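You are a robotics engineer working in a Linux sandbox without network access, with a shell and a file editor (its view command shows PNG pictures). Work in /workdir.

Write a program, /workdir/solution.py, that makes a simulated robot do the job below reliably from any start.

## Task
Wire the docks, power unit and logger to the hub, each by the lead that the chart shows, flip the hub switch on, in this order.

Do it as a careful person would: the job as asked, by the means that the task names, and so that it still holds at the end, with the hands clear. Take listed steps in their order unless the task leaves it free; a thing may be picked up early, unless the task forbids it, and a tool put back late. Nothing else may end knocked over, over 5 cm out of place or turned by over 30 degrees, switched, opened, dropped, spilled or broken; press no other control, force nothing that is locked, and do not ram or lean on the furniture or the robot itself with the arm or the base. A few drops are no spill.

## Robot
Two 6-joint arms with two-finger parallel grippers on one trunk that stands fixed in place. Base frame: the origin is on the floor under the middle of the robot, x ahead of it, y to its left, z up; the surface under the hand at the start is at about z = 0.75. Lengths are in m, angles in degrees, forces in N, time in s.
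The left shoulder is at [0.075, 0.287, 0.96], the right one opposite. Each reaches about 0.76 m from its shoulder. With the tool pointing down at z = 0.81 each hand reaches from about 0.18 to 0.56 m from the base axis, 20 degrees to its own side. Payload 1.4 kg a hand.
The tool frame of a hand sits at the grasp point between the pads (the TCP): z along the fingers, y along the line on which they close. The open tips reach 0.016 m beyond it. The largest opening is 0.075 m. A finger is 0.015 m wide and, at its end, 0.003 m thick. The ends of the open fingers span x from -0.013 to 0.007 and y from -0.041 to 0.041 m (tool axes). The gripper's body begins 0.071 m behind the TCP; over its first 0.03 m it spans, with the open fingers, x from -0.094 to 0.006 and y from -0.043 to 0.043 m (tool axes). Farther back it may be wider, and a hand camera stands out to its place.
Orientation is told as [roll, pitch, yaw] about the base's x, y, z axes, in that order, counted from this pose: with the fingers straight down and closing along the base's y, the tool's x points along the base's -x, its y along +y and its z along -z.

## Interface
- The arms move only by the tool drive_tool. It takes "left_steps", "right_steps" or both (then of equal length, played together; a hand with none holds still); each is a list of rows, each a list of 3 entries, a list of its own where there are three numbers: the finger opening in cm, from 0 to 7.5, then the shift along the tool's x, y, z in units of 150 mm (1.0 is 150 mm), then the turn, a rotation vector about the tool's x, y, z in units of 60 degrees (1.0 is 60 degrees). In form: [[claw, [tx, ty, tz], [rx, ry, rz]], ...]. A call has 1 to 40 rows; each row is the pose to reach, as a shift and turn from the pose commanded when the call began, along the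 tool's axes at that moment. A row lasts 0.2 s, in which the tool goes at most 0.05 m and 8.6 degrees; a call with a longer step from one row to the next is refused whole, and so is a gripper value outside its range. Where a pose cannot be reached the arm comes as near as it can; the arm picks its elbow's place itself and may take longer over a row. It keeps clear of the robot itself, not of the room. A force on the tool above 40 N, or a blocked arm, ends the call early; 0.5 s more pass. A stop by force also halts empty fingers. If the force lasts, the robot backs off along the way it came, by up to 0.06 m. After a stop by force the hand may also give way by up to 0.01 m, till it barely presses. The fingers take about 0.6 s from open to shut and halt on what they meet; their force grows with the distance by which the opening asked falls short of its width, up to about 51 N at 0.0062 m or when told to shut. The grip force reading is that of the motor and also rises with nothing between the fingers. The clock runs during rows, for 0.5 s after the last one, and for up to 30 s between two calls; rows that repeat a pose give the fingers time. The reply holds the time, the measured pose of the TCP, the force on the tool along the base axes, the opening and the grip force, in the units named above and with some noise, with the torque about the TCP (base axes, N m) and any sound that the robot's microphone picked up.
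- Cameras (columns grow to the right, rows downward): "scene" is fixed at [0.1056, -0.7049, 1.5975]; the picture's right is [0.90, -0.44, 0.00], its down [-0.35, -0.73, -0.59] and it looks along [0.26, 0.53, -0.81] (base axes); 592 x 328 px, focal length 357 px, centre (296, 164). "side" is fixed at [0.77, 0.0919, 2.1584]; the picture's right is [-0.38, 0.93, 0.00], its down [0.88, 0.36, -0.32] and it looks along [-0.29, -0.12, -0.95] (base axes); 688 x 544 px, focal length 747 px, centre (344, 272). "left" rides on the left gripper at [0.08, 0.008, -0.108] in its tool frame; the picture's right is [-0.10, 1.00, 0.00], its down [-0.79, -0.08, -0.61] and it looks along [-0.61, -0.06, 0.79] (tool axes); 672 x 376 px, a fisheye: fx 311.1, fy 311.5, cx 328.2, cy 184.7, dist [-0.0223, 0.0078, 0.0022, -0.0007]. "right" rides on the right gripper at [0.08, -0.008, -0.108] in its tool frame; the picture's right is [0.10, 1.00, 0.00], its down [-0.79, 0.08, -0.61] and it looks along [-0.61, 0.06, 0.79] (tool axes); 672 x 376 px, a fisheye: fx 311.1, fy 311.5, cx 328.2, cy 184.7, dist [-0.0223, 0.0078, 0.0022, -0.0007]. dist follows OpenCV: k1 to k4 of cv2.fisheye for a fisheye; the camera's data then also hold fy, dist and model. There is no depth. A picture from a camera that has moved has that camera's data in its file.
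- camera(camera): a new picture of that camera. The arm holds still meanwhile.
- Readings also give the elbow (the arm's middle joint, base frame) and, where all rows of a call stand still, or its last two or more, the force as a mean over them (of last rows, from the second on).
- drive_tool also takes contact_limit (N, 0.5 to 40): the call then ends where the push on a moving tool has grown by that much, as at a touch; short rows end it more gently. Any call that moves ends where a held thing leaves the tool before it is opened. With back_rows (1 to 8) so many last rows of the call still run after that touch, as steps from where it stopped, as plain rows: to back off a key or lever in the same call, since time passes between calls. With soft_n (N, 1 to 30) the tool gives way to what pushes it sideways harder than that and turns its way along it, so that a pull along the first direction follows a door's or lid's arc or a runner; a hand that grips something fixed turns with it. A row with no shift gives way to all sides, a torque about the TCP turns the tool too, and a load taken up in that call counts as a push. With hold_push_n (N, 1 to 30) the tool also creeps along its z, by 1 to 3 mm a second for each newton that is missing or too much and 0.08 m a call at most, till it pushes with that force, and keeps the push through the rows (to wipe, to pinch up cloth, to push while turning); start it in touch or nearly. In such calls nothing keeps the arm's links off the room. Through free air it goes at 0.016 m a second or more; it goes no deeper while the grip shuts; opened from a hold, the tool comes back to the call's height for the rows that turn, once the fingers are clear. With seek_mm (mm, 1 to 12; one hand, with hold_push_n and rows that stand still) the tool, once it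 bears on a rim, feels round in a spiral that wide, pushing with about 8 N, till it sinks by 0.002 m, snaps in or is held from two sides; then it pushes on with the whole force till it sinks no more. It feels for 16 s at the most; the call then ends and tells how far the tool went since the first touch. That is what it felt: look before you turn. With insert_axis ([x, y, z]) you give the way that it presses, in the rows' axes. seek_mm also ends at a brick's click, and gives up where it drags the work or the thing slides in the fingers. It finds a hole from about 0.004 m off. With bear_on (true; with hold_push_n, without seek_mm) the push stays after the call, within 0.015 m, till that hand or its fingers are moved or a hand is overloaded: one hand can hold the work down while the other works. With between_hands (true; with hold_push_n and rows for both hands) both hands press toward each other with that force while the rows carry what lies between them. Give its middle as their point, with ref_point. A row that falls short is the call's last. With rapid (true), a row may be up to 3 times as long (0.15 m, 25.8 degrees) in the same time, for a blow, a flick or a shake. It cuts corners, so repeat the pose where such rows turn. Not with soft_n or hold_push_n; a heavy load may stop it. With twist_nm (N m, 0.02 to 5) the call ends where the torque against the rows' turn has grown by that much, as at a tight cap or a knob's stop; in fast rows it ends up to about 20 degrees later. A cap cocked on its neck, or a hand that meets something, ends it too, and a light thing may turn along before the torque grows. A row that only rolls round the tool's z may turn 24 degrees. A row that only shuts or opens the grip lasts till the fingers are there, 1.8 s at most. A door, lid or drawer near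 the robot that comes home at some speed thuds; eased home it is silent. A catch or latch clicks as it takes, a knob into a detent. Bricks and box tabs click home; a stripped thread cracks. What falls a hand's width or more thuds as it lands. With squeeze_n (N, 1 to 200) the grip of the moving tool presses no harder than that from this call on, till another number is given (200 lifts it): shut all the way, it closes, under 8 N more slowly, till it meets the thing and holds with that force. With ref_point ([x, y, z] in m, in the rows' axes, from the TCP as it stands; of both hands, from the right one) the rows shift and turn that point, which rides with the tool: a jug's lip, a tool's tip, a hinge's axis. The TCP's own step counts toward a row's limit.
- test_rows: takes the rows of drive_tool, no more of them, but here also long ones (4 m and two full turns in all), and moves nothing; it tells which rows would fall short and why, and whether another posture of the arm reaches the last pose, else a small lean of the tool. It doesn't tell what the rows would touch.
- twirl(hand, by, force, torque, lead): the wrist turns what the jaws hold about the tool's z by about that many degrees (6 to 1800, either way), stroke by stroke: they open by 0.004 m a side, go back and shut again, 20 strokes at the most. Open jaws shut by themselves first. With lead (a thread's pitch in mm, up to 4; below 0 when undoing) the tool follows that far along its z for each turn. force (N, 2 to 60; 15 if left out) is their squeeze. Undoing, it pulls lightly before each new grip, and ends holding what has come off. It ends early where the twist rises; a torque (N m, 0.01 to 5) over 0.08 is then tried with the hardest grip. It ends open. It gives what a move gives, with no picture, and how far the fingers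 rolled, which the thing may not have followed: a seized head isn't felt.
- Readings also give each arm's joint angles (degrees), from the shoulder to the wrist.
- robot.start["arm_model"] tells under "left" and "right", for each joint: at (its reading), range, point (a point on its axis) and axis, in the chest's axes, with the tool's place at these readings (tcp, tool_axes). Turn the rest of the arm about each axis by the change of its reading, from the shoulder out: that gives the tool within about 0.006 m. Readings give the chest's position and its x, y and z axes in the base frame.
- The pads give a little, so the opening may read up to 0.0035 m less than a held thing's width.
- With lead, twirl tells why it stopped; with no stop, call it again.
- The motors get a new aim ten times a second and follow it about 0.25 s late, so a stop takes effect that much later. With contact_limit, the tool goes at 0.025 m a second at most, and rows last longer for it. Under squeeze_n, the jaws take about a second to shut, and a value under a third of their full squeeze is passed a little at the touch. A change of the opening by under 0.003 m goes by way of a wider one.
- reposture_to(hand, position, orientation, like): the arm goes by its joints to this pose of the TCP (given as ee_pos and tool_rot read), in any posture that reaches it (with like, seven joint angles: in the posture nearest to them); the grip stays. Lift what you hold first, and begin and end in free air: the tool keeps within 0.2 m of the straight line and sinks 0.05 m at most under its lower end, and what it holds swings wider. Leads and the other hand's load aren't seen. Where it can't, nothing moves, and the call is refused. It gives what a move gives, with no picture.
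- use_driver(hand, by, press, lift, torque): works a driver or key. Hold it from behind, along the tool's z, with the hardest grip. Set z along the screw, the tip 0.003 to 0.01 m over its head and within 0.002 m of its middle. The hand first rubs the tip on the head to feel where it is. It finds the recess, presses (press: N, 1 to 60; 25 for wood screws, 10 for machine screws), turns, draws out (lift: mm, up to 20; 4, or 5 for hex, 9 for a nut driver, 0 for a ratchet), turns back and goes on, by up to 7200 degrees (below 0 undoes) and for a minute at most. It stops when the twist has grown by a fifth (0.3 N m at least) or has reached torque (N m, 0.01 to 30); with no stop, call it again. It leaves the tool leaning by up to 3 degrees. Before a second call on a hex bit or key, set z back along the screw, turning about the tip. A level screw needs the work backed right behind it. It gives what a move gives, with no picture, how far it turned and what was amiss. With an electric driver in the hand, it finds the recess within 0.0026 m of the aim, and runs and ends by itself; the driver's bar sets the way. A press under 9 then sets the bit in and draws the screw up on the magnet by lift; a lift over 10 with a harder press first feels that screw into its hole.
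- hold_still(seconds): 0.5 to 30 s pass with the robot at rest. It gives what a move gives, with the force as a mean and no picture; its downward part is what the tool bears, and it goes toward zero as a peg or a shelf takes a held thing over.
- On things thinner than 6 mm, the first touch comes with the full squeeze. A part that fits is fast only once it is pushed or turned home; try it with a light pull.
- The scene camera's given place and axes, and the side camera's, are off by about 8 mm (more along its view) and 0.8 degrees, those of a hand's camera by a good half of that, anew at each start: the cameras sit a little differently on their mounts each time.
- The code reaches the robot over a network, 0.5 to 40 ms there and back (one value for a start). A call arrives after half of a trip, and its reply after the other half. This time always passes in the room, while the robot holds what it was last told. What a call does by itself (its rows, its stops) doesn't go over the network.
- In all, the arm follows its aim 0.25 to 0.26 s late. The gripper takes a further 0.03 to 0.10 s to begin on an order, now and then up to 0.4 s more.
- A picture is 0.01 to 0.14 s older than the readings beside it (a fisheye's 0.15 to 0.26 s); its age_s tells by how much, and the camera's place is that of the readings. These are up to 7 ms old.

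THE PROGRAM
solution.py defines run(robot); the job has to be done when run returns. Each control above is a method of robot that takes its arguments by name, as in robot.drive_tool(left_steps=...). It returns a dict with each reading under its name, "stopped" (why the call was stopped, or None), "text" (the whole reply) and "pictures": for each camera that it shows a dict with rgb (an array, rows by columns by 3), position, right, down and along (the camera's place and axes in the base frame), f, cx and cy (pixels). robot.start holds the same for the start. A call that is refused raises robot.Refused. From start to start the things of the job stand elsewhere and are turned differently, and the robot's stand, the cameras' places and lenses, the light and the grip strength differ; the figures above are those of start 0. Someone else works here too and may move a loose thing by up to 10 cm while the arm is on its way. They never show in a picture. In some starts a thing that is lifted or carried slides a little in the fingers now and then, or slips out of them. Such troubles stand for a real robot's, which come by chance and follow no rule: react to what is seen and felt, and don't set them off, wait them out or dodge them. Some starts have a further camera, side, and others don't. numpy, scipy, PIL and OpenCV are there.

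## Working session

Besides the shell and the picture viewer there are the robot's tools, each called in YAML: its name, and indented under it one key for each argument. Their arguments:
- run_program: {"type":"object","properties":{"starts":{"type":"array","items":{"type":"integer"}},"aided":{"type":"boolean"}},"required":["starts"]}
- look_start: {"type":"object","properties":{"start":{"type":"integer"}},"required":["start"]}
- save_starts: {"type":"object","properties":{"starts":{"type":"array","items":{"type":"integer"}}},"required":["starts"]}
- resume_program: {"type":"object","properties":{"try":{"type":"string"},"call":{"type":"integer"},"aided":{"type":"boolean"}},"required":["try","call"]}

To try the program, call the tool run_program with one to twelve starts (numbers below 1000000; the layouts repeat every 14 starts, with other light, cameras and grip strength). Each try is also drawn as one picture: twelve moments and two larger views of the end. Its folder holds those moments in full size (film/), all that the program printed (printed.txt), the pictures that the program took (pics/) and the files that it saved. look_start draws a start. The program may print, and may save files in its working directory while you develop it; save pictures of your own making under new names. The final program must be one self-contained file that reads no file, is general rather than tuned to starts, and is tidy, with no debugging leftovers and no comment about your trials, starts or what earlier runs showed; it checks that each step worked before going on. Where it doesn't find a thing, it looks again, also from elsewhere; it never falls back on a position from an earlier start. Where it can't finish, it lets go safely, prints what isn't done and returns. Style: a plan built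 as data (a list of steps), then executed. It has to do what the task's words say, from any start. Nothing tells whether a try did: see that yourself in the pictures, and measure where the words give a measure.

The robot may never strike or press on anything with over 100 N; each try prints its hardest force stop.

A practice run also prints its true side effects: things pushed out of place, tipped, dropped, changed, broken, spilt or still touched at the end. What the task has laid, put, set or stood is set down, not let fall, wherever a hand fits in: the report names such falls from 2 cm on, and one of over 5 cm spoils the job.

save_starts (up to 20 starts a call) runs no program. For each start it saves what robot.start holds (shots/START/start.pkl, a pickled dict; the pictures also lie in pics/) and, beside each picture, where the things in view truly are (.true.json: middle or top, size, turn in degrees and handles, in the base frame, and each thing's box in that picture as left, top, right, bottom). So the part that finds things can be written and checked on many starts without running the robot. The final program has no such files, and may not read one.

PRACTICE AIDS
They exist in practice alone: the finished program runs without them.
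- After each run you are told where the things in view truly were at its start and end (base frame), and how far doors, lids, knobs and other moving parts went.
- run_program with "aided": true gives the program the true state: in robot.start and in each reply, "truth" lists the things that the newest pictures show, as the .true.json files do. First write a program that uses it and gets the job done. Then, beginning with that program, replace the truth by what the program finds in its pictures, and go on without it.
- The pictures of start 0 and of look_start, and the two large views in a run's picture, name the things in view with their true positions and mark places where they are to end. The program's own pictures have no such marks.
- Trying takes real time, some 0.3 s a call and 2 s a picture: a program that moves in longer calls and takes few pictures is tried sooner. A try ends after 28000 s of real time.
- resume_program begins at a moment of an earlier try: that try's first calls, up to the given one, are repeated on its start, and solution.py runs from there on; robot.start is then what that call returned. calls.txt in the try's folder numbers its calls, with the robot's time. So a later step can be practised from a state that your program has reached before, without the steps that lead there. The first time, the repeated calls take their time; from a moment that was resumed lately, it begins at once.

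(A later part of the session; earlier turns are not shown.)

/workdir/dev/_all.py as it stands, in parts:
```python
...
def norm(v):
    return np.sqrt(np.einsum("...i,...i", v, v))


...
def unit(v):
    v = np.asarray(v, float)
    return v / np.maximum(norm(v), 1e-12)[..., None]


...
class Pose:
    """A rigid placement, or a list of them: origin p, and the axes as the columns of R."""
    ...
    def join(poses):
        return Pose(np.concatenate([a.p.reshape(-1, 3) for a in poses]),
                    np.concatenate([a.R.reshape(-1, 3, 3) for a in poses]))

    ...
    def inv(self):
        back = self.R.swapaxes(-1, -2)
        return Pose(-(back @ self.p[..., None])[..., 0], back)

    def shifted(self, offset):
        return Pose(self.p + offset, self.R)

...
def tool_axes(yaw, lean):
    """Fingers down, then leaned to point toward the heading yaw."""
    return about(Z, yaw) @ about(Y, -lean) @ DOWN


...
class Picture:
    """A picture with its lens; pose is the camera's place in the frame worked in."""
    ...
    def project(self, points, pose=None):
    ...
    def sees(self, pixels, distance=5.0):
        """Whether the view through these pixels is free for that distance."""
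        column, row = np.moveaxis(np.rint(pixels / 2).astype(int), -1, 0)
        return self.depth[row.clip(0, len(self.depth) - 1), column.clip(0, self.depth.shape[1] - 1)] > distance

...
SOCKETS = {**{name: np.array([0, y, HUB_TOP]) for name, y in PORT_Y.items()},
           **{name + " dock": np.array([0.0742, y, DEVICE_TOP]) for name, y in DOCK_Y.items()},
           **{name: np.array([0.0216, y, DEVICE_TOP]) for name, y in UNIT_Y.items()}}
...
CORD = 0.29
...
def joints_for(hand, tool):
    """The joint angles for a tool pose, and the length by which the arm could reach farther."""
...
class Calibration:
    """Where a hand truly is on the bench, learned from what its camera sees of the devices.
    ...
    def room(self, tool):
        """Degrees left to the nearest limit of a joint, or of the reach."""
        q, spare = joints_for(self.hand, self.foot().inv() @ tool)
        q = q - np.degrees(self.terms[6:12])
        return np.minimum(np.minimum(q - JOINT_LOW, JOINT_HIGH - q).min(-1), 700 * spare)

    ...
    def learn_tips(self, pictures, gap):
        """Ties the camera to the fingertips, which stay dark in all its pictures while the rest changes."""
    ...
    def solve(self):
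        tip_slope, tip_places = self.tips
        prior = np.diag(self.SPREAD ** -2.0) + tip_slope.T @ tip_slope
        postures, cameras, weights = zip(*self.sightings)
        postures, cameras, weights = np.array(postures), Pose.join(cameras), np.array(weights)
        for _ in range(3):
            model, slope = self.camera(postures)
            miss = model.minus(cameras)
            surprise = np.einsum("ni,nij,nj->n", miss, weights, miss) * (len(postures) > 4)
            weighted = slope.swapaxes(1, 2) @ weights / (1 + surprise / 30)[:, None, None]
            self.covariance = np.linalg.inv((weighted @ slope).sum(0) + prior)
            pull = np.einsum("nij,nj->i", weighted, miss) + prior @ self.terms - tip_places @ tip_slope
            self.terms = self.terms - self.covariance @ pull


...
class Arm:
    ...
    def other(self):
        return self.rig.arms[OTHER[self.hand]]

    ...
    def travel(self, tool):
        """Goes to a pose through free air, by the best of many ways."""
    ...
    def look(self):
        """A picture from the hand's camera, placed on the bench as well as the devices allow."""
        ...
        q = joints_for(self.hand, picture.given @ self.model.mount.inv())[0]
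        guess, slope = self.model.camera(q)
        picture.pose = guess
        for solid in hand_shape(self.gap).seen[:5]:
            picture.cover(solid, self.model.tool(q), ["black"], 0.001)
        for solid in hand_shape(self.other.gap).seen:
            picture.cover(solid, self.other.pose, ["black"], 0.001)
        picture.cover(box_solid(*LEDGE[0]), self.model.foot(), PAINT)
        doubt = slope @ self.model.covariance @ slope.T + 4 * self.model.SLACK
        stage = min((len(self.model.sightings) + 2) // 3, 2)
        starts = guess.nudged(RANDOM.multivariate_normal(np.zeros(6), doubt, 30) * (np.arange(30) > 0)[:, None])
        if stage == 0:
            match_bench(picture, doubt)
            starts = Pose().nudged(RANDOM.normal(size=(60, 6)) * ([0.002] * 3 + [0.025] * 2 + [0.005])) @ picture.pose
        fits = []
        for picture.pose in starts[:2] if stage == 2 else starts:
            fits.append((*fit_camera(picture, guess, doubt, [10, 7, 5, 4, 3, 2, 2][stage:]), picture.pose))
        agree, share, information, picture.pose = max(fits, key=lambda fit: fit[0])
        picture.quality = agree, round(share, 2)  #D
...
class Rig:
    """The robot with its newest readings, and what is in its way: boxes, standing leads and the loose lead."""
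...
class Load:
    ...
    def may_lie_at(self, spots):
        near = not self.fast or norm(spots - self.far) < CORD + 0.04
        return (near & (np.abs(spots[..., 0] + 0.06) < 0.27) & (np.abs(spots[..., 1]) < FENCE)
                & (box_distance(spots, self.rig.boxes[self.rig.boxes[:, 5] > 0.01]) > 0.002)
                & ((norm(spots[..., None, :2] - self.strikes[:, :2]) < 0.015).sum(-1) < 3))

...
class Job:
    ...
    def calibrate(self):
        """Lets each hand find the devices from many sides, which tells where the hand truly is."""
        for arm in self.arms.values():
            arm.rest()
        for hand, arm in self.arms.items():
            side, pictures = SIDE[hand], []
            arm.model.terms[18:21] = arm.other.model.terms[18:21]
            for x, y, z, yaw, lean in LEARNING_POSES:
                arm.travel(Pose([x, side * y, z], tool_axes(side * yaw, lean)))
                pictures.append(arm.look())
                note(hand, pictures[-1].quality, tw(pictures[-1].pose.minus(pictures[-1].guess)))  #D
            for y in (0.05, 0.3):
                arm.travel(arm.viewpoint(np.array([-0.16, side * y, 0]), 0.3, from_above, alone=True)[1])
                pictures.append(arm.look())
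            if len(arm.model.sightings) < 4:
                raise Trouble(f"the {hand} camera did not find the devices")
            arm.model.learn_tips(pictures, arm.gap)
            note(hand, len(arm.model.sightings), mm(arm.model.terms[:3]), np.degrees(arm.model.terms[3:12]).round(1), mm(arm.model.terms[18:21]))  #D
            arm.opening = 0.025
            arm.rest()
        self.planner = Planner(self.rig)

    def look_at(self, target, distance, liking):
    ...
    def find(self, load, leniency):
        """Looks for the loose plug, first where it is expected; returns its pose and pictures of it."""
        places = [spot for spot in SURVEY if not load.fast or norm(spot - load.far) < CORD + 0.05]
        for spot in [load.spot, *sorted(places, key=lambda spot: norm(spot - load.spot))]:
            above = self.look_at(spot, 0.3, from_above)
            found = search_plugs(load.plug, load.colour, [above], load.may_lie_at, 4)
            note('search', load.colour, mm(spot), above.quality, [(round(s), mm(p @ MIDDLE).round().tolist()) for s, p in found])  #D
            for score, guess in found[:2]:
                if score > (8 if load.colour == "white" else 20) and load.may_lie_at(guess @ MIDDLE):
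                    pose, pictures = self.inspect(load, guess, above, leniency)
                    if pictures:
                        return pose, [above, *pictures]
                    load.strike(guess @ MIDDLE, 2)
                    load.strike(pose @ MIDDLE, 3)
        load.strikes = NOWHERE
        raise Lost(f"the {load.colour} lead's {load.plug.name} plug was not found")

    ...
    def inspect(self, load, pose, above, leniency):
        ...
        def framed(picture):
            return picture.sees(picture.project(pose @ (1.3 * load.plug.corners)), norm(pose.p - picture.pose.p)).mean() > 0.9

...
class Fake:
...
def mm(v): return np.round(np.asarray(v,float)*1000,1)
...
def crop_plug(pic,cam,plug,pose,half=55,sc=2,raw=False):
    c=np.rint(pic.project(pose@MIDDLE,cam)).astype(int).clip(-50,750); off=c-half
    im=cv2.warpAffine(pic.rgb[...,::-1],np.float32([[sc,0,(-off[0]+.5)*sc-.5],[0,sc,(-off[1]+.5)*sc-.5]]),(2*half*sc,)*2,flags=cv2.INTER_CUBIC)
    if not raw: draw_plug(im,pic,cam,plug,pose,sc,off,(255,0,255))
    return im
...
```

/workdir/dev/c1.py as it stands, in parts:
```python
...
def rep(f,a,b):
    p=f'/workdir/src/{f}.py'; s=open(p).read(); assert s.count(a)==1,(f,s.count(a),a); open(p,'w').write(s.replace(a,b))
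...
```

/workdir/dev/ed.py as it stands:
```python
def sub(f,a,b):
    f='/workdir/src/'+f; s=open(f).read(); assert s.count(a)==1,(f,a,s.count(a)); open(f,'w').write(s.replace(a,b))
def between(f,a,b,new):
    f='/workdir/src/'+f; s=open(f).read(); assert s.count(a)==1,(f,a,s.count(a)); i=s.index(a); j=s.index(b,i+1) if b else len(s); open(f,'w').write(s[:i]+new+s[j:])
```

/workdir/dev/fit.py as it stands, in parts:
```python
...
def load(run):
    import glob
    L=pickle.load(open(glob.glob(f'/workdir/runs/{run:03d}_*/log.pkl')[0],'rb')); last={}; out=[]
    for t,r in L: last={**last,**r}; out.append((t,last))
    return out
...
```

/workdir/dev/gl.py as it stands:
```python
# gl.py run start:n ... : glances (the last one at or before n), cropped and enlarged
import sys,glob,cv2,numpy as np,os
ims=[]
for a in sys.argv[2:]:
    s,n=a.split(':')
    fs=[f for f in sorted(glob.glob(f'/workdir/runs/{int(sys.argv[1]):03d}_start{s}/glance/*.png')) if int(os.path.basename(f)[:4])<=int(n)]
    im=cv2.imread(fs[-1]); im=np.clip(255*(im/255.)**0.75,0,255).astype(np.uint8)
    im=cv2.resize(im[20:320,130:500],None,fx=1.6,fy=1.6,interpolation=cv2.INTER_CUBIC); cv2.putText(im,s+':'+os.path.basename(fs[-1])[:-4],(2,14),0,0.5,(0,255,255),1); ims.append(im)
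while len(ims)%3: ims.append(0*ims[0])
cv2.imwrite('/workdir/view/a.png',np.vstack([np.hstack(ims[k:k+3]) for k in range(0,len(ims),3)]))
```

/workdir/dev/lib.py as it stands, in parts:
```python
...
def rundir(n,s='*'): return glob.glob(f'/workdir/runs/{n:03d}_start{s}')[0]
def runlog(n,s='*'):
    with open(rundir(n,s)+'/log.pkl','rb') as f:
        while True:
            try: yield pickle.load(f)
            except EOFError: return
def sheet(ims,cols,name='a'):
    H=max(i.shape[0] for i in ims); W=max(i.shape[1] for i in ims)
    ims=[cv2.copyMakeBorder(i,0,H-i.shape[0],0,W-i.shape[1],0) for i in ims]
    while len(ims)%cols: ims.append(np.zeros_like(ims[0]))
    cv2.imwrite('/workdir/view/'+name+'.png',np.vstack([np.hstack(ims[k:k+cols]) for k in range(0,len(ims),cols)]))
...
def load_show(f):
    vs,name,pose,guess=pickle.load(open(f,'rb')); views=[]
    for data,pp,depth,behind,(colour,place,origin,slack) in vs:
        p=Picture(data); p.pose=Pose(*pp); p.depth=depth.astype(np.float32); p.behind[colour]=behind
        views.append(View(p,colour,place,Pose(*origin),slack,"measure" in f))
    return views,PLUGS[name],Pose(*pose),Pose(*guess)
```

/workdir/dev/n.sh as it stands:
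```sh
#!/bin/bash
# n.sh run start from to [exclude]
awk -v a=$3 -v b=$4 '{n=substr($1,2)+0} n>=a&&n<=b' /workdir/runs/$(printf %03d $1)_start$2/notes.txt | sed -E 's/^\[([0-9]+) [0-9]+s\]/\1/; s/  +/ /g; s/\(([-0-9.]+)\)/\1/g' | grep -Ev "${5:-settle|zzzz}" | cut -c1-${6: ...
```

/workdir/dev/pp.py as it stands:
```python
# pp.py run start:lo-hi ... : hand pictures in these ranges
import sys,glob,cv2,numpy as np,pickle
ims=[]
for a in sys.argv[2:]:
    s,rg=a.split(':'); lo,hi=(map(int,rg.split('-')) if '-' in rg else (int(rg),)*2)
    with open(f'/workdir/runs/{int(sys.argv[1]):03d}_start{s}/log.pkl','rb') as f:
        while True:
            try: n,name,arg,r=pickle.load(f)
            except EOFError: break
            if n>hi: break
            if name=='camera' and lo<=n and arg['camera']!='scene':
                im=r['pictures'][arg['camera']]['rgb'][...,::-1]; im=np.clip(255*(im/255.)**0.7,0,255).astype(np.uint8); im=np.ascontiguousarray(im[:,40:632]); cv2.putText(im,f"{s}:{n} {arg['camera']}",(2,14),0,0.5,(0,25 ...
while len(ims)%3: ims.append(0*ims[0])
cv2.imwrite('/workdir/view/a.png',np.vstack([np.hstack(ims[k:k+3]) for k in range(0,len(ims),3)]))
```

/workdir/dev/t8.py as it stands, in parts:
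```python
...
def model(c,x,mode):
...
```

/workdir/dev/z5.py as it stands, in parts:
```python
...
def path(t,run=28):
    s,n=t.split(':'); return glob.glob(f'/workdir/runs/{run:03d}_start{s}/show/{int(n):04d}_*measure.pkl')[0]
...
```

```bash
cd /workdir/dev; cat > cal3.py <<'E'
from lib import *
prev=None
for n,name,a,r in runlog(32,19):
    if n>20: break
    if name=='drive_tool':
        print(n,name,r['clock'],r['left_ee_pos'],r['left_tool_rot'],r['left_joint angles'],r['left_force'],len(a.get('left_steps',[])))
    if name=='camera':
        p=Picture(r['pictures'][a['camera']]); print(n,r['text'][:200],r['pictures'][a['camera']].get('age_s'),list(r.keys()))
        rig=Rig(Fake(0)); t=p.given@rig.arms['left'].model.mount.inv(); print('   ',t.p,joints_for('left',t)[0])
E
python3 cal3.py
```

```text
2 drive_tool 2.9 [0.2911, 0.3305, 1.0006] [-0.1, -5.1, 0.1] [-6.8, -3.5, 0.0, 102.6, 75.8, 89.3, -6.6] [2.1, -0.3, 2.0] 11
4 drive_tool 5.3 [0.2911, 0.3301, 1.0005] [-0.1, -5.1, 0.0] [-6.6, -3.5, 0.0, 102.6, 75.8, 89.3, -6.6] [-0.2, 0.2, 0.0] 0
6 drive_tool 8.8 [0.3702, -0.0098, 0.9293] [-0.1, -11.7, 0.1] [44.1, 37.9, 0.0, 64.6, 69.1, 98.1, 43.5] [0.8, -1.1, -0.4] 14
7 taken 0.202 ['stopped', 'text', 'taken', 'pictures']
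    [ 0.3704 -0.011   0.9292] [44.1587 38.0951 64.2192 69.2053 98.0321 43.6413]
9 drive_tool 14.2 [0.4516, -0.019, 0.8796] [0.7, -9.6, -20.1] [38.8, 69.3, 0.0, 18.1, 83.7, 93.7, 18.5] [-1.1, 2.2, 0.8] 8
10 taken 0.216 ['stopped', 'text', 'taken', 'pictures']
    [ 0.4515 -0.0198  0.8796] [38.8603 71.4829 13.7608 85.9321 93.64   18.5412]
12 drive_tool 17.6 [0.4458, -0.0365, 0.8416] [2.1, -29.6, -0.8] [45.0, 47.0, 0.0, 71.1, 41.1, 111.8, 40.8] [0.0, 0.9, 0.5] 9
13 taken 0.213 ['stopped', 'text', 'taken', 'pictures']
    [ 0.4459 -0.0377  0.8413] [ 45.0879  47.2726  70.8039  41.2536 111.7433  40.8565]
15 drive_tool 21.2 [0.4633, -0.0852, 0.8276] [1.4, -33.2, -40.1] [44.6, 50.3, 0.0, 70.9, 25.7, 93.9, 3.8] [-2.5, 2.2, 0.8] 10
16 taken 0.208 ['stopped', 'text', 'taken', 'pictures']
    [ 0.4629 -0.0859  0.8271] [44.6133 50.3995 70.8732 25.7491 93.8614  3.8262]
18 drive_tool 24.4 [0.4916, -0.0338, 0.8362] [-0.1, -22.6, -69.6] [36.3, 60.6, 0.0, 46.0, 54.2, 77.7, -31.2] [-3.4, 2.3, -1.6] 9
19 taken 0.191 ['stopped', 'text', 'taken', 'pictures']
    [ 0.4915 -0.0338  0.8361] [ 36.3595  60.6716  45.997   54.2606  77.742  -31.1857]
```

```bash
cd /workdir/dev; ./n.sh 32 21 135 350 'travel|settle|way out|relaxed' 210 | head -70; python3 gl.py 32 21:139 21:251 21:290 21:305 21:400
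```

```text
139 ----- black barrel power unit False
144 search black [-95.2 295.8 0. ] (106, 0.88) [(50, [-9.0, 254.0, 5.0]), (47, [-3.0, 236.0, 5.0]), (44, [9.0, 224.0, 5.0]), (32, [22.0, 206.0, 5.0])]
147 inspect barrel [-19.5 255.1 74. ] yaw 38.6 dip 56.7 roll -12.8 [134] [[0.72, 0.55]] (55, 0.9)
152 inspect barrel [-20. 254.5 11.7] yaw 43.5 dip 3.0 roll -1.1 [185] [[0.96, 0.62], [0.89, 0.59]] (84, 0.89)
157 inspect barrel [-20.2 253.2 6.1] yaw 42.9 dip 0.7 roll -1.2 [179] [[0.93, 0.57], [0.99, 0.61]] (60, 0.9)
162 inspect barrel [ 8.3 225.3 5.4] yaw 30.7 dip -0.5 roll 0.1 [85] [[0.53, 0.58], [0.54, 0.59]] (55, 0.72)
167 inspect barrel [-15.1 241.5 85.5] yaw 42.5 dip -27.2 roll -0.8 [127] [[0.54, 0.46]] (53, 0.84)
172 search black [-160. 360. 0.] (117, 0.94) [(68, [-58.0, 274.0, 107.0]), (67, [-50.0, 267.0, 100.0]), (58, [-43.0, 266.0, 76.0]), (41, [4.0, 227.0, 5.0])]
175 inspect barrel [-16. 255.3 6.4] yaw -144.6 dip -1.4 roll 0.1 [123] [[0.88, 0.46], [0.96, 0.54]] (45, 0.8)
178 inspect barrel [-16.1 254.3 12. ] yaw 39.3 dip -5.9 roll -0.3 [106] [[0.96, 0.47], [0.93, 0.63]] (54, 0.79)
181 search black [-160. 200. 0.] (132, 0.94) [(34, [-265.0, 261.0, 102.0]), (34, [-285.0, 220.0, 6.0]), (34, [-286.0, 205.0, 5.0]), (22, [84.0, -228.0, 5.0])]
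184 inspect barrel [-266. 260.5 103.9] yaw 70.7 dip -0.4 roll 5.6 [46] [[0.59, 0.47], [0.0, 0.0]] (23, 0.92)
189 inspect barrel [-275.5 264.8 81.2] yaw 113.6 dip -80.7 roll -4.5 [3] [[0.62, 0.45], [-0.99, 0.28]] (95, 0.89)
192 inspect barrel [-238.1 207.2 102.2] yaw 28.9 dip 43.4 roll 11.1 [39] [[0.5, 0.45], [0.0, 0.0]] (59, 0.95)
197 inspect barrel [-285.5 204.9 5.4] yaw -166.0 dip -0.1 roll 0.1 [32] [[0.49, 0.44], [0.0, 0.0]] (109, 0.93)
200 inspect barrel [-237.2 199.7 105.8] yaw -178.6 dip -18.8 roll 6.8 [40] [[0.53, 0.4], [0.0, 0.0]] (39, 0.83)
205 search black [ 30. 250. 0.] (17, 1.0) [(67, [-15.0, 265.0, 105.0]), (47, [-10.0, 279.0, 108.0]), (44, [-196.0, 235.0, 108.0]), (39, [8.0, 226.0, 5.0])]
208 inspect barrel [-14.1 291.8 107.4] yaw 133.5 dip 74.4 roll 3.1 [149] [[0.77, 0.49]] (13, 0.81)
211 inspect barrel [-19. 253.3 5.3] yaw 42.9 dip 0.3 roll -0.0 [138] [[0.97, 0.58], [0.89, 0.6]] (100, 0.95)
214 search black [-160. 0. 0.] (86, 0.95) [(55, [-264.0, 112.0, 99.0]), (45, [-286.0, 48.0, 6.0]), (42, [-284.0, 139.0, 5.0]), (35, [46.0, -231.0, 6.0])]
217 inspect barrel [-300.5 168.5 5.2] yaw 113.7 dip -0.7 roll 0.4 [17] [[0.91, 0.43], [-0.26, 0.22]] (43, 0.96)
222 inspect barrel [-256.3 99.9 113.3] yaw 35.0 dip -43.2 roll -6.0 [48] [[0.65, 0.42], [-0.52, 0.48]] (42, 0.95)
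225 inspect barrel [-253.5 30.1 112.4] yaw 13.5 dip 45.0 roll 5.3 [54] [[0.67, 0.43], [-0.05, 0.02]] (35, 0.95)
230 inspect barrel [-286.5 47.4 5.4] yaw -9.1 dip 0.5 roll 0.1 [47] [[0.82, 0.43], [0.0, 0.0]] (104, 0.9)
233 inspect barrel [-255.1 23.2 113.8] yaw 138.6 dip 43.8 roll -14.9 [57] [[0.64, 0.42], [-0.0, 0.36]] (30, 0.91)
240 search black [30. 0. 0.] (58, 0.79) [(13, [-66.0, -92.0, 5.0]), (1, [21.0, 274.0, 30.0])]
243 search black [-160. -200. 0.] (68, 0.89) [(49, [5.0, -215.0, 104.0]), (41, [27.0, -233.0, 6.0]), (28, [9.0, -233.0, 6.0]), (14, [-264.0, -106.0, 52.0])]
246 inspect barrel [ 43. -231.8 21.3] yaw -89.7 dip -12.1 roll 3.5 [86] [[0.93, 0.29], [0.75, 0.21]] (8, 0.89)
251 inspect barrel [ 30.4 -229.9 56.2] yaw 85.6 dip 23.6 roll -5.4 [98] [[0.53, 0.35]] (21, 0.88)
251 TROUBLE the black lead's barrel plug was not found
252 STUCK the black plug did not get into the socket power unit
252 ----- black barrel power unit True
252 unplug POWER left 1.3
271 gap in socket 10.1
274 robot: heard: pop
275 lay out [-95.2 295.8 0. ] [-140. 279.9 0. ] -2.3 [-0.05 -1. 0. ]
279 plan left 0 1.7 start 0.5 seat 1.3 twist 0 127 0 0
283 watch -4.3 twist 127 [ 0.01 0.96 -0.27] 0.0
288 measure left 10.1 [-1. 0.1 -0.1] [ 0. 0.7 -0. ] slant 46.0 [33, 26, 20, 18, 10] [[-0.37, 0.48], [0.85, 0.62]] [(78, 0.68), (57, 0.88)]
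288 aim [0.0004, 0.0008] None None refit [0.3 0.3 1.1] off [-0. 0.2 11.3]
292 press [-1.9 0.1 -5.9] False [1.8, -0.6, 6.1]
294 home 10 [-2.7 0.1 -8.8] False [-1.3, 0.7, 10.4]
296 robot: heard: snap
296 home 14 [ -3.7 1.2 -14.3] True [-0.3, 1.4, 12.0]
305 ----- black barrel power unit False
310 search black [-135.9 274.3 0. ] (114, 0.94) [(26, [7.0, 226.0, 5.0]), (23, [23.0, 210.0, 5.0]), (17, [-130.0, 100.0, 5.0]), (11, [-74.0, -76.0, 5.0])]
313 inspect barrel [-14.3 245.5 57.7] yaw -118.4 dip 36.4 roll 0.7 [98] [[0.58, 0.47]] (13, 0.76)
316 inspect barrel [ -5.5 243. 5.4] yaw -128.7 dip -1.6 roll 0.2 [118] [[0.78, 0.5], [0.77, 0.48]] (111, 0.85)
321 inspect barrel [ 6.5 228.8 5.4] yaw 36.9 dip 0.2 roll 0.1 [73] [[0.31, 0.57], [0.46, 0.51]] (41, 0.85)
326 inspect barrel [ 4.8 231.2 5.5] yaw -128.5 dip -0.5 roll -0.2 [62] [[0.47, 0.52]] (59, 0.79)
329 search black [-160. 200. 0.] (90, 0.94) [(47, [-269.0, 253.0, 113.0]), (41, [-284.0, 231.0, 5.0]), (30, [-255.0, 269.0, 75.0]), (25, [15.0, -228.0, 5.0])]
332 inspect barrel [-287.9 262.8 80.6] yaw -32.5 dip -41.3 roll 5.6 [-53] [[0.07, 0.36], [-1.0, 0.14]] (0, 0.0)
335 inspect barrel [-285.6 244.7 5.2] yaw 16.1 dip 0.0 roll 0.1 [-19] [[-0.55, 0.42]] (32, 0.97)
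340 search black [-160. 360. 0.] (104, 0.93) [(24, [-244.0, 13.0, 5.0]), (21, [62.0, -224.0, 5.0]), (20, [19.0, -227.0, 5.0]), (10, [-239.0, 53.0, 5.0])]
343 inspect barrel [-250.9 6.5 5.1] yaw -18.0 dip 0.1 roll 0.1 [29] [[-0.15, 0.51], [-0.16, 0.52]] (49, 0.94)
348 inspect barrel [ 60. -230.8 22.4] yaw -94.2 dip 30.3 roll 2.3 [74] [[0.83, 0.23]] (13, 0.87)
```

View /workdir/view/a.png

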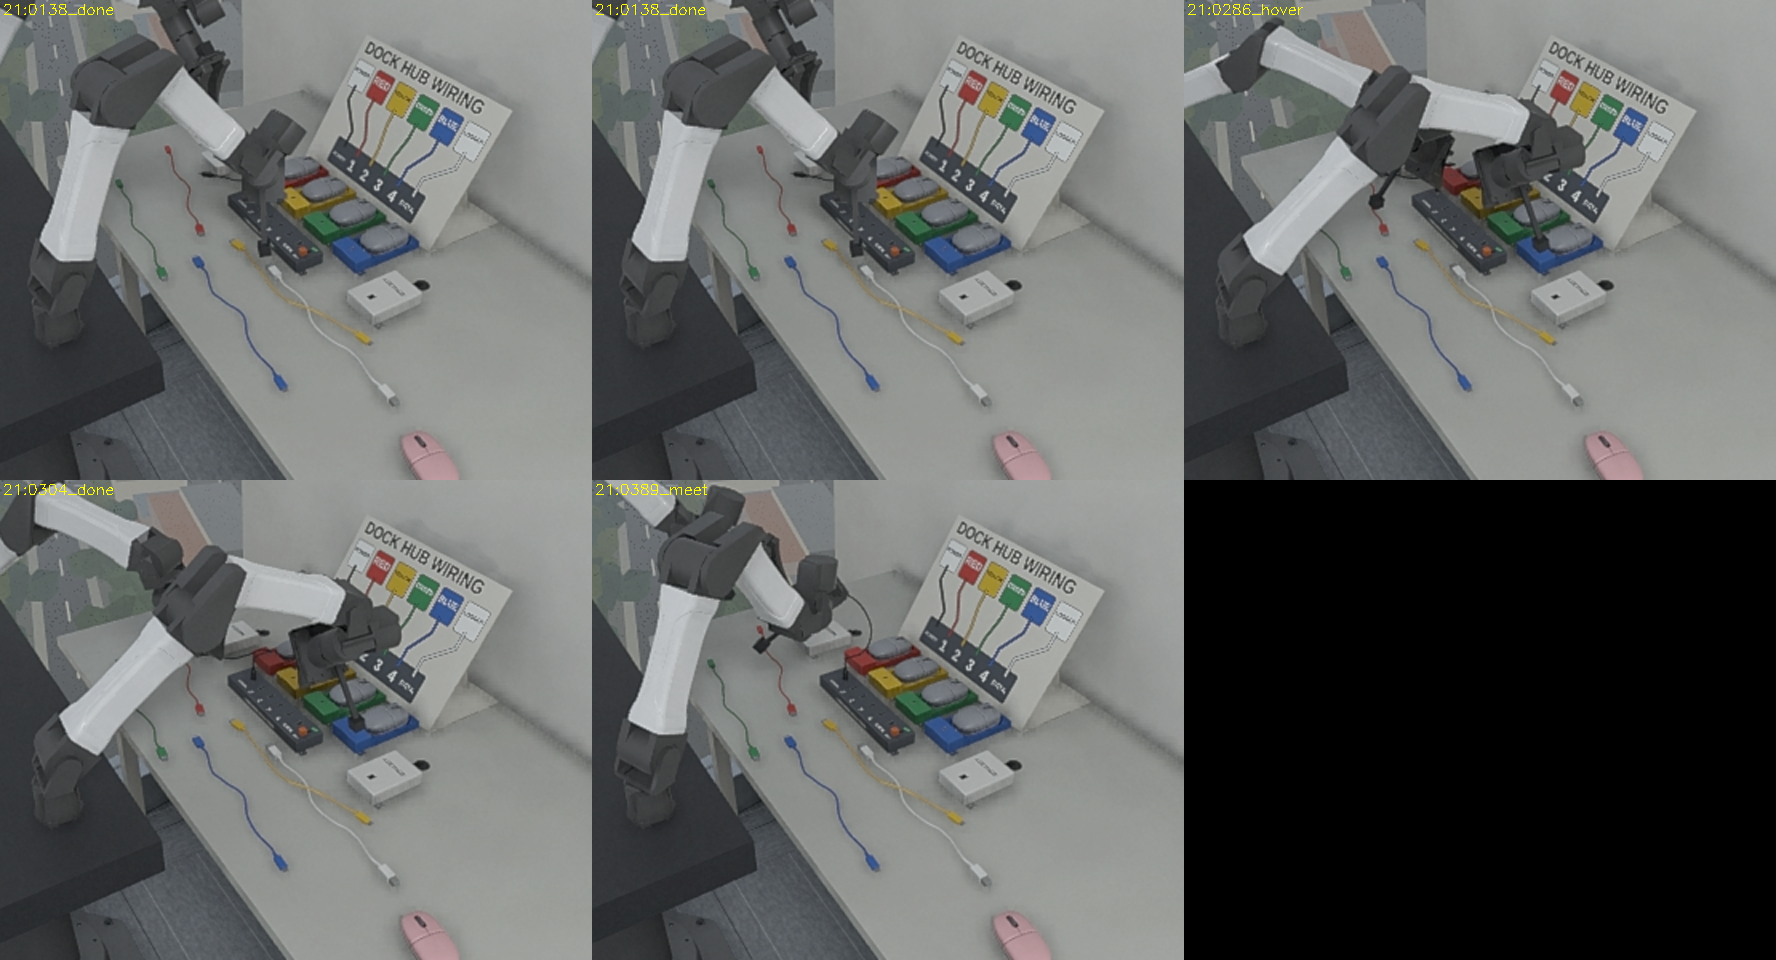

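```bash
cd /workdir/dev; cat > fr.py <<'E'
from lib import *
ims=[]
for a in sys.argv[2:]:
    s,n=a.split(':')
    f=sorted(glob.glob(f'/workdir/runs/{int(sys.argv[1]):03d}_start{s}/show/{int(n):04d}_*.pkl'))[0]
    views,plug,pose,guess=load_show(f)
    for v in views:
        p=v.picture; d=norm(pose.p-p.pose.p)
        print(n,[round(p.sees(p.project(pose@(k*plug.corners)),d-b).mean(),2) for k in (1.3,1.0) for b in (0,0.02)],unit(pose.p-p.pose.p).round(2))
        ims.append(crop_plug(p,v.camera,plug,pose,half=70,sc=2))
sheet(ims,6)
E
python3 fr.py 32 21:147 21:152 21:157 21:175 21:178 21:211 21:316
```

```text
147 [np.float64(1.0), np.float64(1.0), np.float64(1.0), np.float64(1.0)] [ 0.01  0.04 -1.  ]
152 [np.float64(0.83), np.float64(1.0), np.float64(0.92), np.float64(1.0)] [-0.02  0.04 -1.  ]
152 [np.float64(1.0), np.float64(1.0), np.float64(1.0), np.float64(1.0)] [ 0.23 -0.52 -0.82]
157 [np.float64(0.98), np.float64(1.0), np.float64(1.0), np.float64(1.0)] [ 0.23 -0.51 -0.83]
157 [np.float64(0.88), np.float64(1.0), np.float64(0.96), np.float64(1.0)] [ 0.14  0.25 -0.96]
175 [np.float64(0.88), np.float64(1.0), np.float64(0.9), np.float64(1.0)] [ 0.38 -0.2  -0.9 ]
175 [np.float64(0.83), np.float64(0.92), np.float64(0.85), np.float64(0.96)] [ 0.1  -0.76 -0.64]
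178 [np.float64(0.96), np.float64(1.0), np.float64(1.0), np.float64(1.0)] [ 0.35 -0.14 -0.92]
178 [np.float64(0.65), np.float64(0.85), np.float64(0.52), np.float64(0.85)] [-0.47 -0.18 -0.86]
211 [np.float64(0.69), np.float64(1.0), np.float64(0.9), np.float64(1.0)] [-0.07 -0.32 -0.95]
211 [np.float64(0.79), np.float64(0.79), np.float64(0.88), np.float64(0.88)] [ 0.52 -0.15 -0.84]
316 [np.float64(0.92), np.float64(0.98), np.float64(0.96), np.float64(0.96)] [ 0.05  0.09 -0.99]
316 [np.float64(0.85), np.float64(0.96), np.float64(0.83), np.float64(1.0)] [ 0.64 -0.11 -0.76]
```

View /workdir/view/a.png

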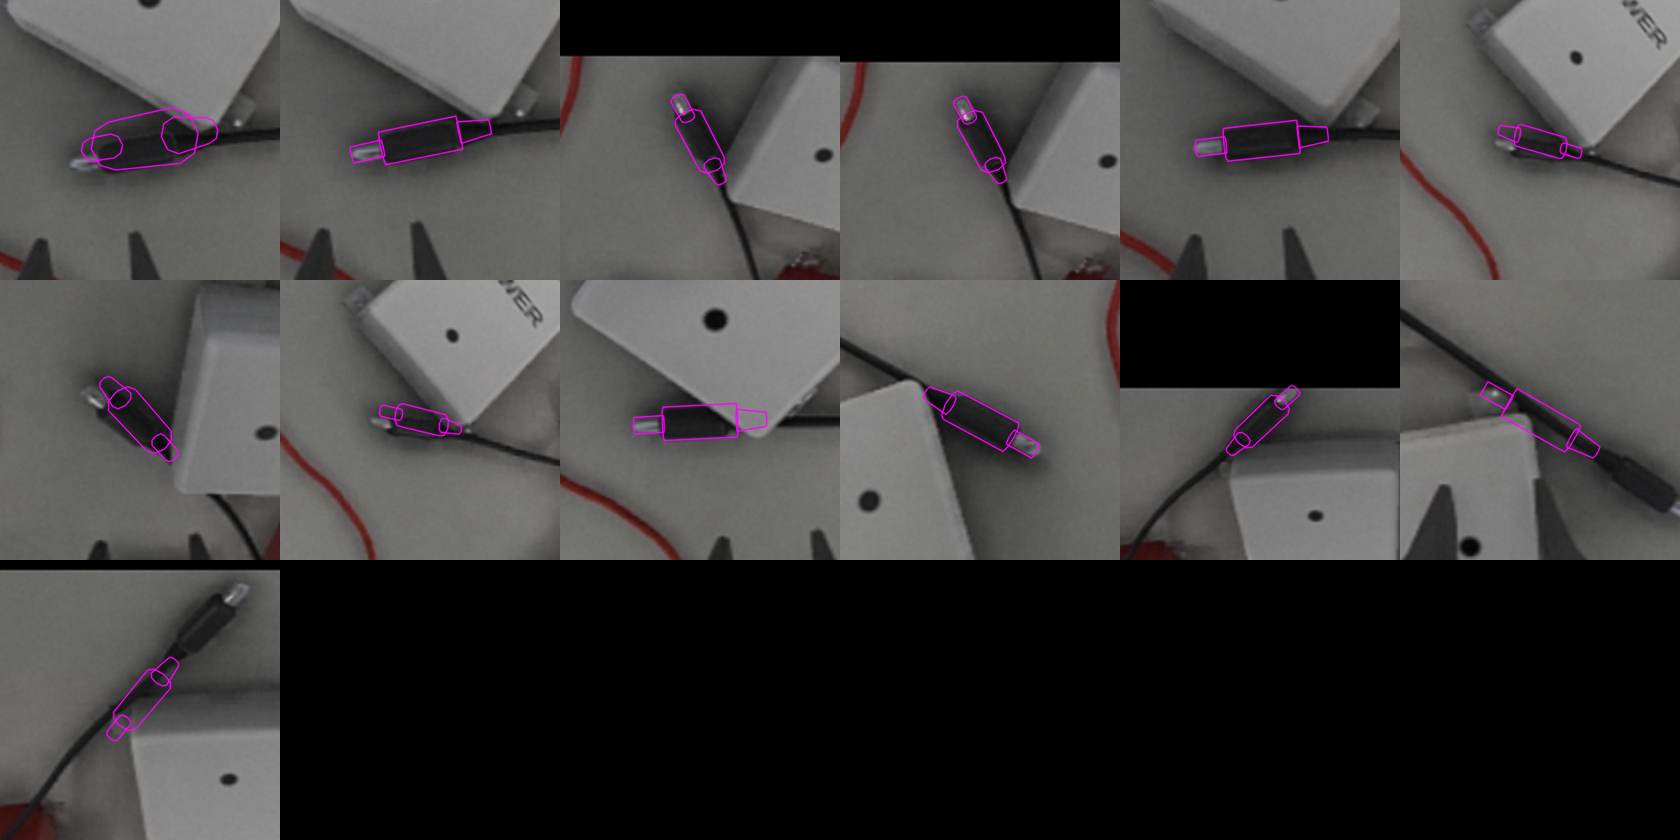

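```bash
cd /workdir/dev; ./n.sh 32 21 348 400 'travel|settle|way out|relaxed' 210 | head -20; python3 pp.py 32 21:144 21:310 21:329 21:340 21:353-360
```

```text
348 inspect barrel [ 60. -230.8 22.4] yaw -94.2 dip 30.3 roll 2.3 [74] [[0.83, 0.23]] (13, 0.87)
353 search black [ 30. 250. 0.] (24, 0.52) [(76, [-49.0, 269.0, 5.0]), (76, [-35.0, 257.0, 5.0]), (54, [-28.0, 180.0, 15.0]), (50, [-30.0, 196.0, 14.0])]
360 inspect barrel [-36. 272.1 4.5] yaw 48.6 dip -0.1 roll 0.2 [172] [[0.84, 0.75], [0.91, 0.62]] (14, 0.74)
360 plan left 1 10.9 start 1.2 seat 3.8 twist 0 26 19 1 ('left', (123, 1, -3.0), (58, 0, -27.0), 1.4, 1.4, 1.0)
367 pregrasp [-39.3 270.3 5.3] yaw 48.7 dip 0.0 roll 0.1 [0.6 0.59] grip slant 123.0 [ 0. 0. -3.] 25.7 roll 0.0
373 at grasp [-1.1 0.5 -2.3]mm [ 0.2 0.5 -0. ]deg
374 gap 9.8
376 plan left 1 10.5 start 0.9 seat 3.8 twist 4 29 18 1 ('left', (0, 0, -13.0), (58, 0, -27.0), 1.4, 1.4, 1.0)
382 measure left 9.6 [-2. -0. 0.3] [1.2 0.1 1.8] slant 123.0 [160, 149] [[0.73, 0.49], [0.89, 0.76]] [(65, 0.92), (30, 0.61)]
382 handover [inf 8. 6.9 6.7 7.7 inf inf inf inf inf inf inf inf inf inf inf inf inf] 2
390 taken 9.6 [-0.7 0.5 -0.1]mm [-0. 0.2 0.2]deg
395 measure right 9.6 [-2. -0.1 0.6] [-0.6 1.3 0.9] slant 59.0 [221, 210] [[0.96, 0.74], [-0.06, 0.72]] [(20, 0.67), (58, 0.92)]
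395 plan right 0 3.8 start 0.5 seat 3.2 twist 4 27 0 0
```

View /workdir/view/a.png

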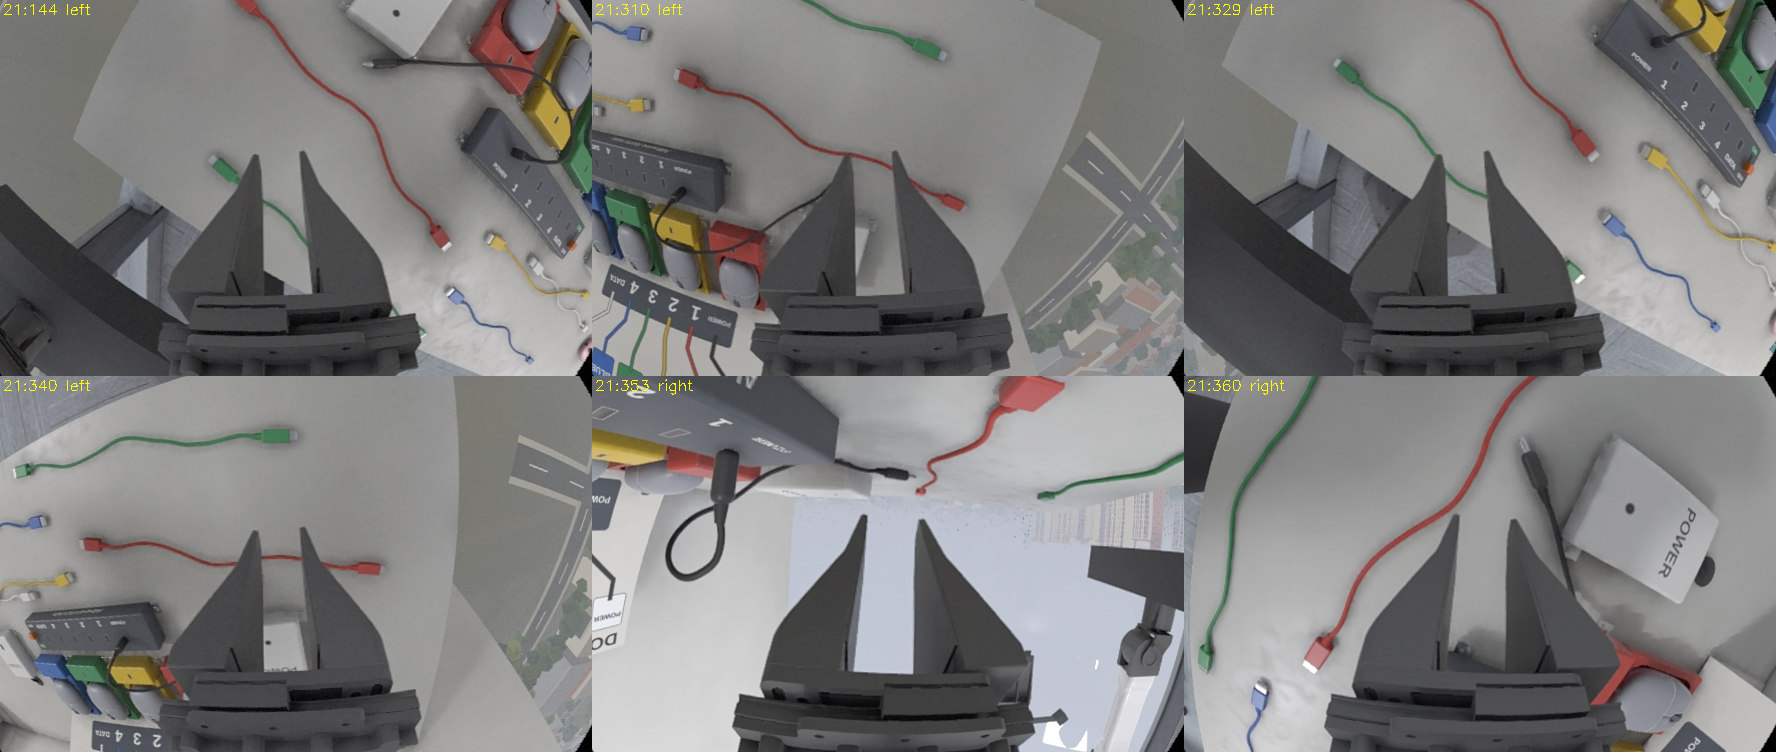

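```bash
cd /workdir/dev; cat c1.py; cat > far.py <<'E'
from lib import *
import re
ds=[]
for d in sorted(glob.glob('/workdir/runs/0[23][0-9]_start*')):
    if not os.path.exists(d+'/notes.txt'): continue
    cur=None; last={}
    for l in open(d+'/notes.txt'):
        m=re.search(r'----- (\w+) (\S+) (.*) (True|False)',l)
        if m: cur=m.groups()
        m=re.search(r'pregrasp \[([^\]]*)\]',l)
        if m and cur and ('dock' in cur[2] or cur[2] in('logger','power unit')):
            p=np.array(m[1].split(),float)/1000; mate={'red dock':'1','yellow dock':'2','green dock':'3','blue dock':'4','logger':'DATA','power unit':'POWER'}[cur[2]]
            ds.append((round(norm(p-SOCKETS[mate]-0.035*Z)*1000),cur[0],d[-11:]))
ds.sort(); print(len(ds),ds[-12:],np.percentile([d[0] for d in ds],[5,25,50,75,95]))
E
python3 far.py
```

```text
from ed import *
A,F,G='e_arm','f_plan','g_job'
def rep(f,a,b):
    p=f'/workdir/src/{f}.py'; s=open(p).read(); assert s.count(a)==1,(f,s.count(a),a); open(p,'w').write(s.replace(a,b))
def span(f,a,b,new):
    p=f'/workdir/src/{f}.py'; s=open(p).read(); assert s.count(a)==1,(f,a); i=s.index(a); j=s.index(b,i) if b else len(s); open(p,'w').write(s[:i]+new+s[j:])
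if __name__=='__main__':
    rep(A,'OPEN = 0.075\n','LEDGE = TRUNK[:1] + [0, 0, 0, 0.04, 0, 0.025]  # what the trunk may hide from a camera\nOPEN = 0.075\n')
    rep(A,'hidden(base @ targets - 0.03 * X, base @ (tools @ LENS), TRUNK)','hidden(base @ targets, base @ (tools @ LENS), LEDGE)')
    rep(A,'box_solid(*TRUNK[0])','box_solid(*LEDGE[0])')
    # the thicket
    rep(A,'''        return cost + sum(3 * np.exp''','''        cost = cost + 6 * self.rig.thicket(middles[..., self.HOOKS, :]).max(-1)
        return cost + sum(3 * np.exp''')
    rep(A,'''    BULKY =''','''    HOOKS = [0, 5, 13]  # the balls of the fingertips and the camera
    BULKY =''')
    span(A,'    def way_out(self):','    def back_off(self):','''    def way_out(self):
        """Postures that draw the empty fingers back along their own line, out of any loop of a lead, as far as there is room."""
        backs = np.linspace(0, 0.16, 9)
        lifts = np.repeat([0, 0.4, 1], 5)[:, None]
        leans = np.tile([0 * X, X, -X, Y, -Y], (3, 1))[:, None]
        ways = self.model.tool(self.aim_q).backed(backs).shifted((lifts * np.maximum(backs - 0.04, 0))[..., None] * Z)
        ways = ways @ Pose(R=spin(3.5 * backs[:, None] * leans))
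        q = self.model.joints(ways)
        near, crowd = self.nearness(q), self.crowding(q)
        free = (self.model.room(ways) > 1) & (near < max(near[0, 0], 3) + 0.5) & (crowd < crowd[0, 0] + 3)
        caught = 0.6 * self.rig.thicket(ways.p) + np.maximum(0.11 - ball_distance(ways.p, self.rig.lead, 0), 0)
        costs = np.where(np.cumprod(free | (backs == 0), 1), caught + 0.01 * backs + 0.015 * (lifts + norm(leans)), np.inf)
        way, end = np.unravel_index(costs.argmin(), costs.shape)
        note(self.hand, 'way out', way, end, mm(caught[way, [0, end]]))  #D
        return q[way, 1:end + 1]

''')
    rep(A,'''        self.pops = 0  # how many''','''        self.spans = NOWHERE[None, [0, 0]] * [[1], [-1]]  # both ends of each standing lead
        self.pops = 0  # how many''')
    rep(A,'''    def call(self, name, **arguments):''','''    def thicket(self, points):
        """How deep these points are in the space that the standing leads could reach."""
        return np.maximum(CORD + 0.01 - norm(points[..., None, None, :] - self.spans).sum(-1).min(-1), 0)

    def call(self, name, **arguments):''')
    rep(A,'''            before = self.load and self.twist()
''','''            before, pops = self.load and self.twist(), self.rig.pops
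            sunk = self.load and self.load.sunk(self.pose @ self.load.pose)
''')
    rep(A,'''            if self.load:
                self.load.twist =''','''            if sunk:
                self.rig.pops = max(self.rig.pops - 1, pops)  # one pop is that of the plug in hand
            if self.load:
                self.load.twist =''')
    rep(A,'''    def grip(self, opening):
        self.opening = opening
        if self.rig.call("drive_tool", **self.rows(Pose.join([self.aim] * 2)))["stopped"]:''','''    def grip(self, opening, rows=2, **squeeze):
        self.opening = opening
        if self.rig.call("drive_tool", **self.rows(Pose.join([self.aim] * rows)), **squeeze)["stopped"]:''')
    rep(F,'''    def follow(self, pose):''','''    def sunk(self, pose):
        """Whether the plug's tip is down in the socket at this pose."""
        return norm(pose @ self.plug.tip - SOCKETS[self.socket] + 0.012 * Z) < 0.011

    def follow(self, pose):''')
    rep(F,'''        costs = (slips / 40 if plug.round else (rolls + slips) / 16) ** 2 + (skews / 18) ** 2 + cramp(arm.model.room(tools))
''','''        slants = np.degrees(np.arctan2(tools.x @ pose.z, tools.z @ pose.z))
        costs = ((slips / 40 if plug.round else (rolls + slips) / 16) ** 2 + (skews / 18) ** 2
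                 + ((slants - SLANTS[rows]) / 5) ** 2 + cramp(arm.model.room(tools)))
''')
    rep(F,'''            costs[usable] = (self.hold_cost_near(arm, tools, grip_gap(plug, grips[usable]) + 0.009)
                             + cramp(arm.model.room(tools.shifted(0.04 * Z))) + (np.maximum(give - 6, 0) / 2.5) ** 2)''',
'''            costs[usable] = (self.hold_cost_near(arm, tools, grip_gap(plug, grips[usable]) + 0.009)
                             + cramp(arm.model.room(tools.shifted(0.04 * Z)))
                             + (np.maximum(give - 6, 0) / (1.8 if plug is USB_B else 2.5)) ** 2)''')
    rep(G,'''        rig.cords = np.vstack([NOWHERE, *self.arches.values()])
''','''        rig.cords = np.vstack([NOWHERE, *self.arches.values()])
        rig.spans = np.array([rig.spans[0]] + [[seat @ CORD_END for load, seat in plugs if load.colour == colour] for colour in self.arches])
''')
    # inspection
    rep(G,'''            if framed(pictures[-1]) and (fill[-1] < least_fill or sharpness[-1] < LEAST_SHARPNESS - leniency):
                break
''','''            if framed(pictures[-1]) and (fill[-1] < least_fill or sharpness[-1] < LEAST_SHARPNESS - leniency):
                if convincing is None:
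                    break
                pose, pictures, convincing = convincing, pictures[::-1], None
            elif framed(pictures[-1]) and sharpness[-1] > 0.57:
                convincing = pose
''')
98 [(253, 'blue', '031_start19'), (253, 'green', '031_start20'), (253, 'white', '030_start10'), (254, 'green', '031_start16'), (254, 'green', '031_start18'), (256, 'green', '031_start19'), (257, 'green', '031_start21'), (257, 'yellow', '031_start21'), (263, 'green', '030_start13'), (263, 'white', '030_start13'), (269, 'blue', '030_start15'), (324, 'white', '030_start11')] [143.5  178.25 203.   232.   257.  ]
```

```bash
cd /workdir/dev; cat > c2.py <<'E'
from c1 import *
rep(A,'''        doubt = slope @ self.model.covariance @ slope.T + 4 * self.model.SLACK
        stage = min((len(self.model.sightings) + 2) // 3, 2)
''','''        stage = np.digitize(len(self.model.sightings), [1, 9])
        doubt = slope @ self.model.covariance @ slope.T + (4 if stage == 2 else 40) * self.model.SLACK
''')
rep(A,'(len(postures) > 4)','(len(postures) > 3)')
rep(G,'''                arm.travel(Pose([x, side * y, z], tool_axes(side * yaw, lean)))
                pictures.append(arm.look())
''','''                tools = Pose([x, side * y, z], tool_axes(side * yaw, lean)).shifted(np.linspace(0, -0.12, 9)[:, None] * X)
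                with suppress(Trouble):
                    arm.travel(tools[np.minimum(arm.model.room(tools), 6).argmax()])
                pictures.append(arm.look())
''')
rep(G,'norm(pose.p - picture.pose.p)).mean() > 0.9','norm(pose.p - picture.pose.p) - 0.02).mean() > 0.84')
rep(G,'above = self.look_at(spot, 0.3, from_above)','above = self.look_at(spot + 0.03 * Z, 0.27, from_above)')
rep(F,'norm(spots - self.far) < CORD + 0.04','norm(spots - self.far) < CORD + 0.01')
E
python3 c2.py; cat > cal4.py <<'E'
from lib import *
def note(*a): pass
for d in sys.argv[1:]:
  run,start=d.split(':')
  recs={'left':[],'right':[]}
  for n,name,a,r in runlog(int(run),start):
    if n>63: break
    if name=='camera' and a['camera'] in recs: recs[a['camera']].append((n,r))
  fk=Fake(0); rig=Rig(fk)
  D=pickle.load(open(sorted(glob.glob(rundir(int(run),start)+'/state_0_*.pkl'))[0],'rb'))
  for hand,arm in rig.arms.items():
    arm.model=Calibration(hand,Pose(*D['arms'][hand][3])); arm.model.terms[18:21]=arm.other.model.terms[18:21]
    qs=[]; pics=[]
    for n,r in recs[hand]:
        fk.next=r; p=arm.look(); qs.append(p.quality); pics.append(p)
    arm.model.learn_tips(pics,0.075)
    print(d,hand[0],len(arm.model.sightings),' '.join(f'{a}/{b}' for a,b in qs),mm(arm.model.terms[:3]))
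E
time python3 cal4.py 32:19 31:19 31:20 31:16 30:14 30:15
```

```text
tips [0.6 1.9 0.7 1.7]
32:19 l 9 122/0.83 137/0.9 101/0.75 72/0.69 80/0.85 77/0.63 97/0.87 75/0.89 80/0.92 [ 4.1 -0.8 -4.4]
tips [-0.9 -1.1 -1.1 -1. ]
32:19 r 7 135/0.89 116/0.86 108/0.79 81/0.73 87/0.9 76/0.6 94/0.78 44/0.85 84/0.9 [-1.9  5.4  0.7]
tips [4.4 3.1 2.5 3.5]
31:19 l 9 122/0.83 129/0.87 103/0.78 86/0.71 86/0.87 87/0.69 103/0.89 78/0.9 82/0.91 [ 4.5 -0.7 -5.3]
tips [ 0.1 -3.3  0.5 -3.1]
31:19 r 8 139/0.89 114/0.83 112/0.81 80/0.72 89/0.92 83/0.65 98/0.81 48/0.91 88/0.93 [-1.7  5.5  0.7]
tips [-2.3 -6.9  0.7 -6.5]
31:20 l 9 121/0.93 104/0.88 109/0.8 84/0.75 90/0.9 95/0.82 109/0.87 81/0.93 72/0.91 [4.5 3.9 4.6]
tips [ 2.8 -1.8  1.7 -2.7]
31:20 r 8 121/0.83 115/0.8 103/0.73 77/0.67 83/0.86 76/0.6 96/0.77 51/0.82 73/0.83 [-2.6  3.1 -2. ]
tips [ 2.4 -0.4  1.8 -1.1]
31:16 l 9 142/0.92 123/0.89 118/0.83 84/0.76 86/0.9 85/0.67 97/0.82 83/0.91 98/0.95 [-2.4  2.9  2.6]
tips [-0.1 -3.  -1.2 -3.3]
31:16 r 9 149/0.91 117/0.87 116/0.8 91/0.76 88/0.9 102/0.8 105/0.84 58/0.85 93/0.89 [  2.1  -0.9 -16.1]
tips [ 1.2 -4.7  2.  -6.2]
30:14 l 9 126/0.94 128/0.9 115/0.82 88/0.77 88/0.91 89/0.79 106/0.84 92/0.97 95/0.94 [0.2 3.4 1.8]
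tips [2.6 1.6 0.7 0.9]
30:14 r 9 143/0.88 122/0.89 112/0.79 82/0.73 81/0.83 87/0.75 104/0.83 56/0.84 81/0.82 [-1.3 -1.4 -4.8]
tips [ 3.4 -1.5  3.3 -0.4]
30:15 l 9 131/0.94 126/0.91 119/0.86 90/0.83 90/0.91 94/0.8 106/0.84 64/0.86 101/0.97 [ 0.3 -0.5 -2.3]
tips [ 0.9 -1.2  0.6 -1.1]
30:15 r 9 139/0.9 114/0.83 115/0.8 87/0.8 89/0.91 107/0.85 111/0.89 78/0.93 91/0.87 [  1.   -5.8 -11.8]
real	1m22.710s
user	1m20.602s
sys	0m3.390s
```

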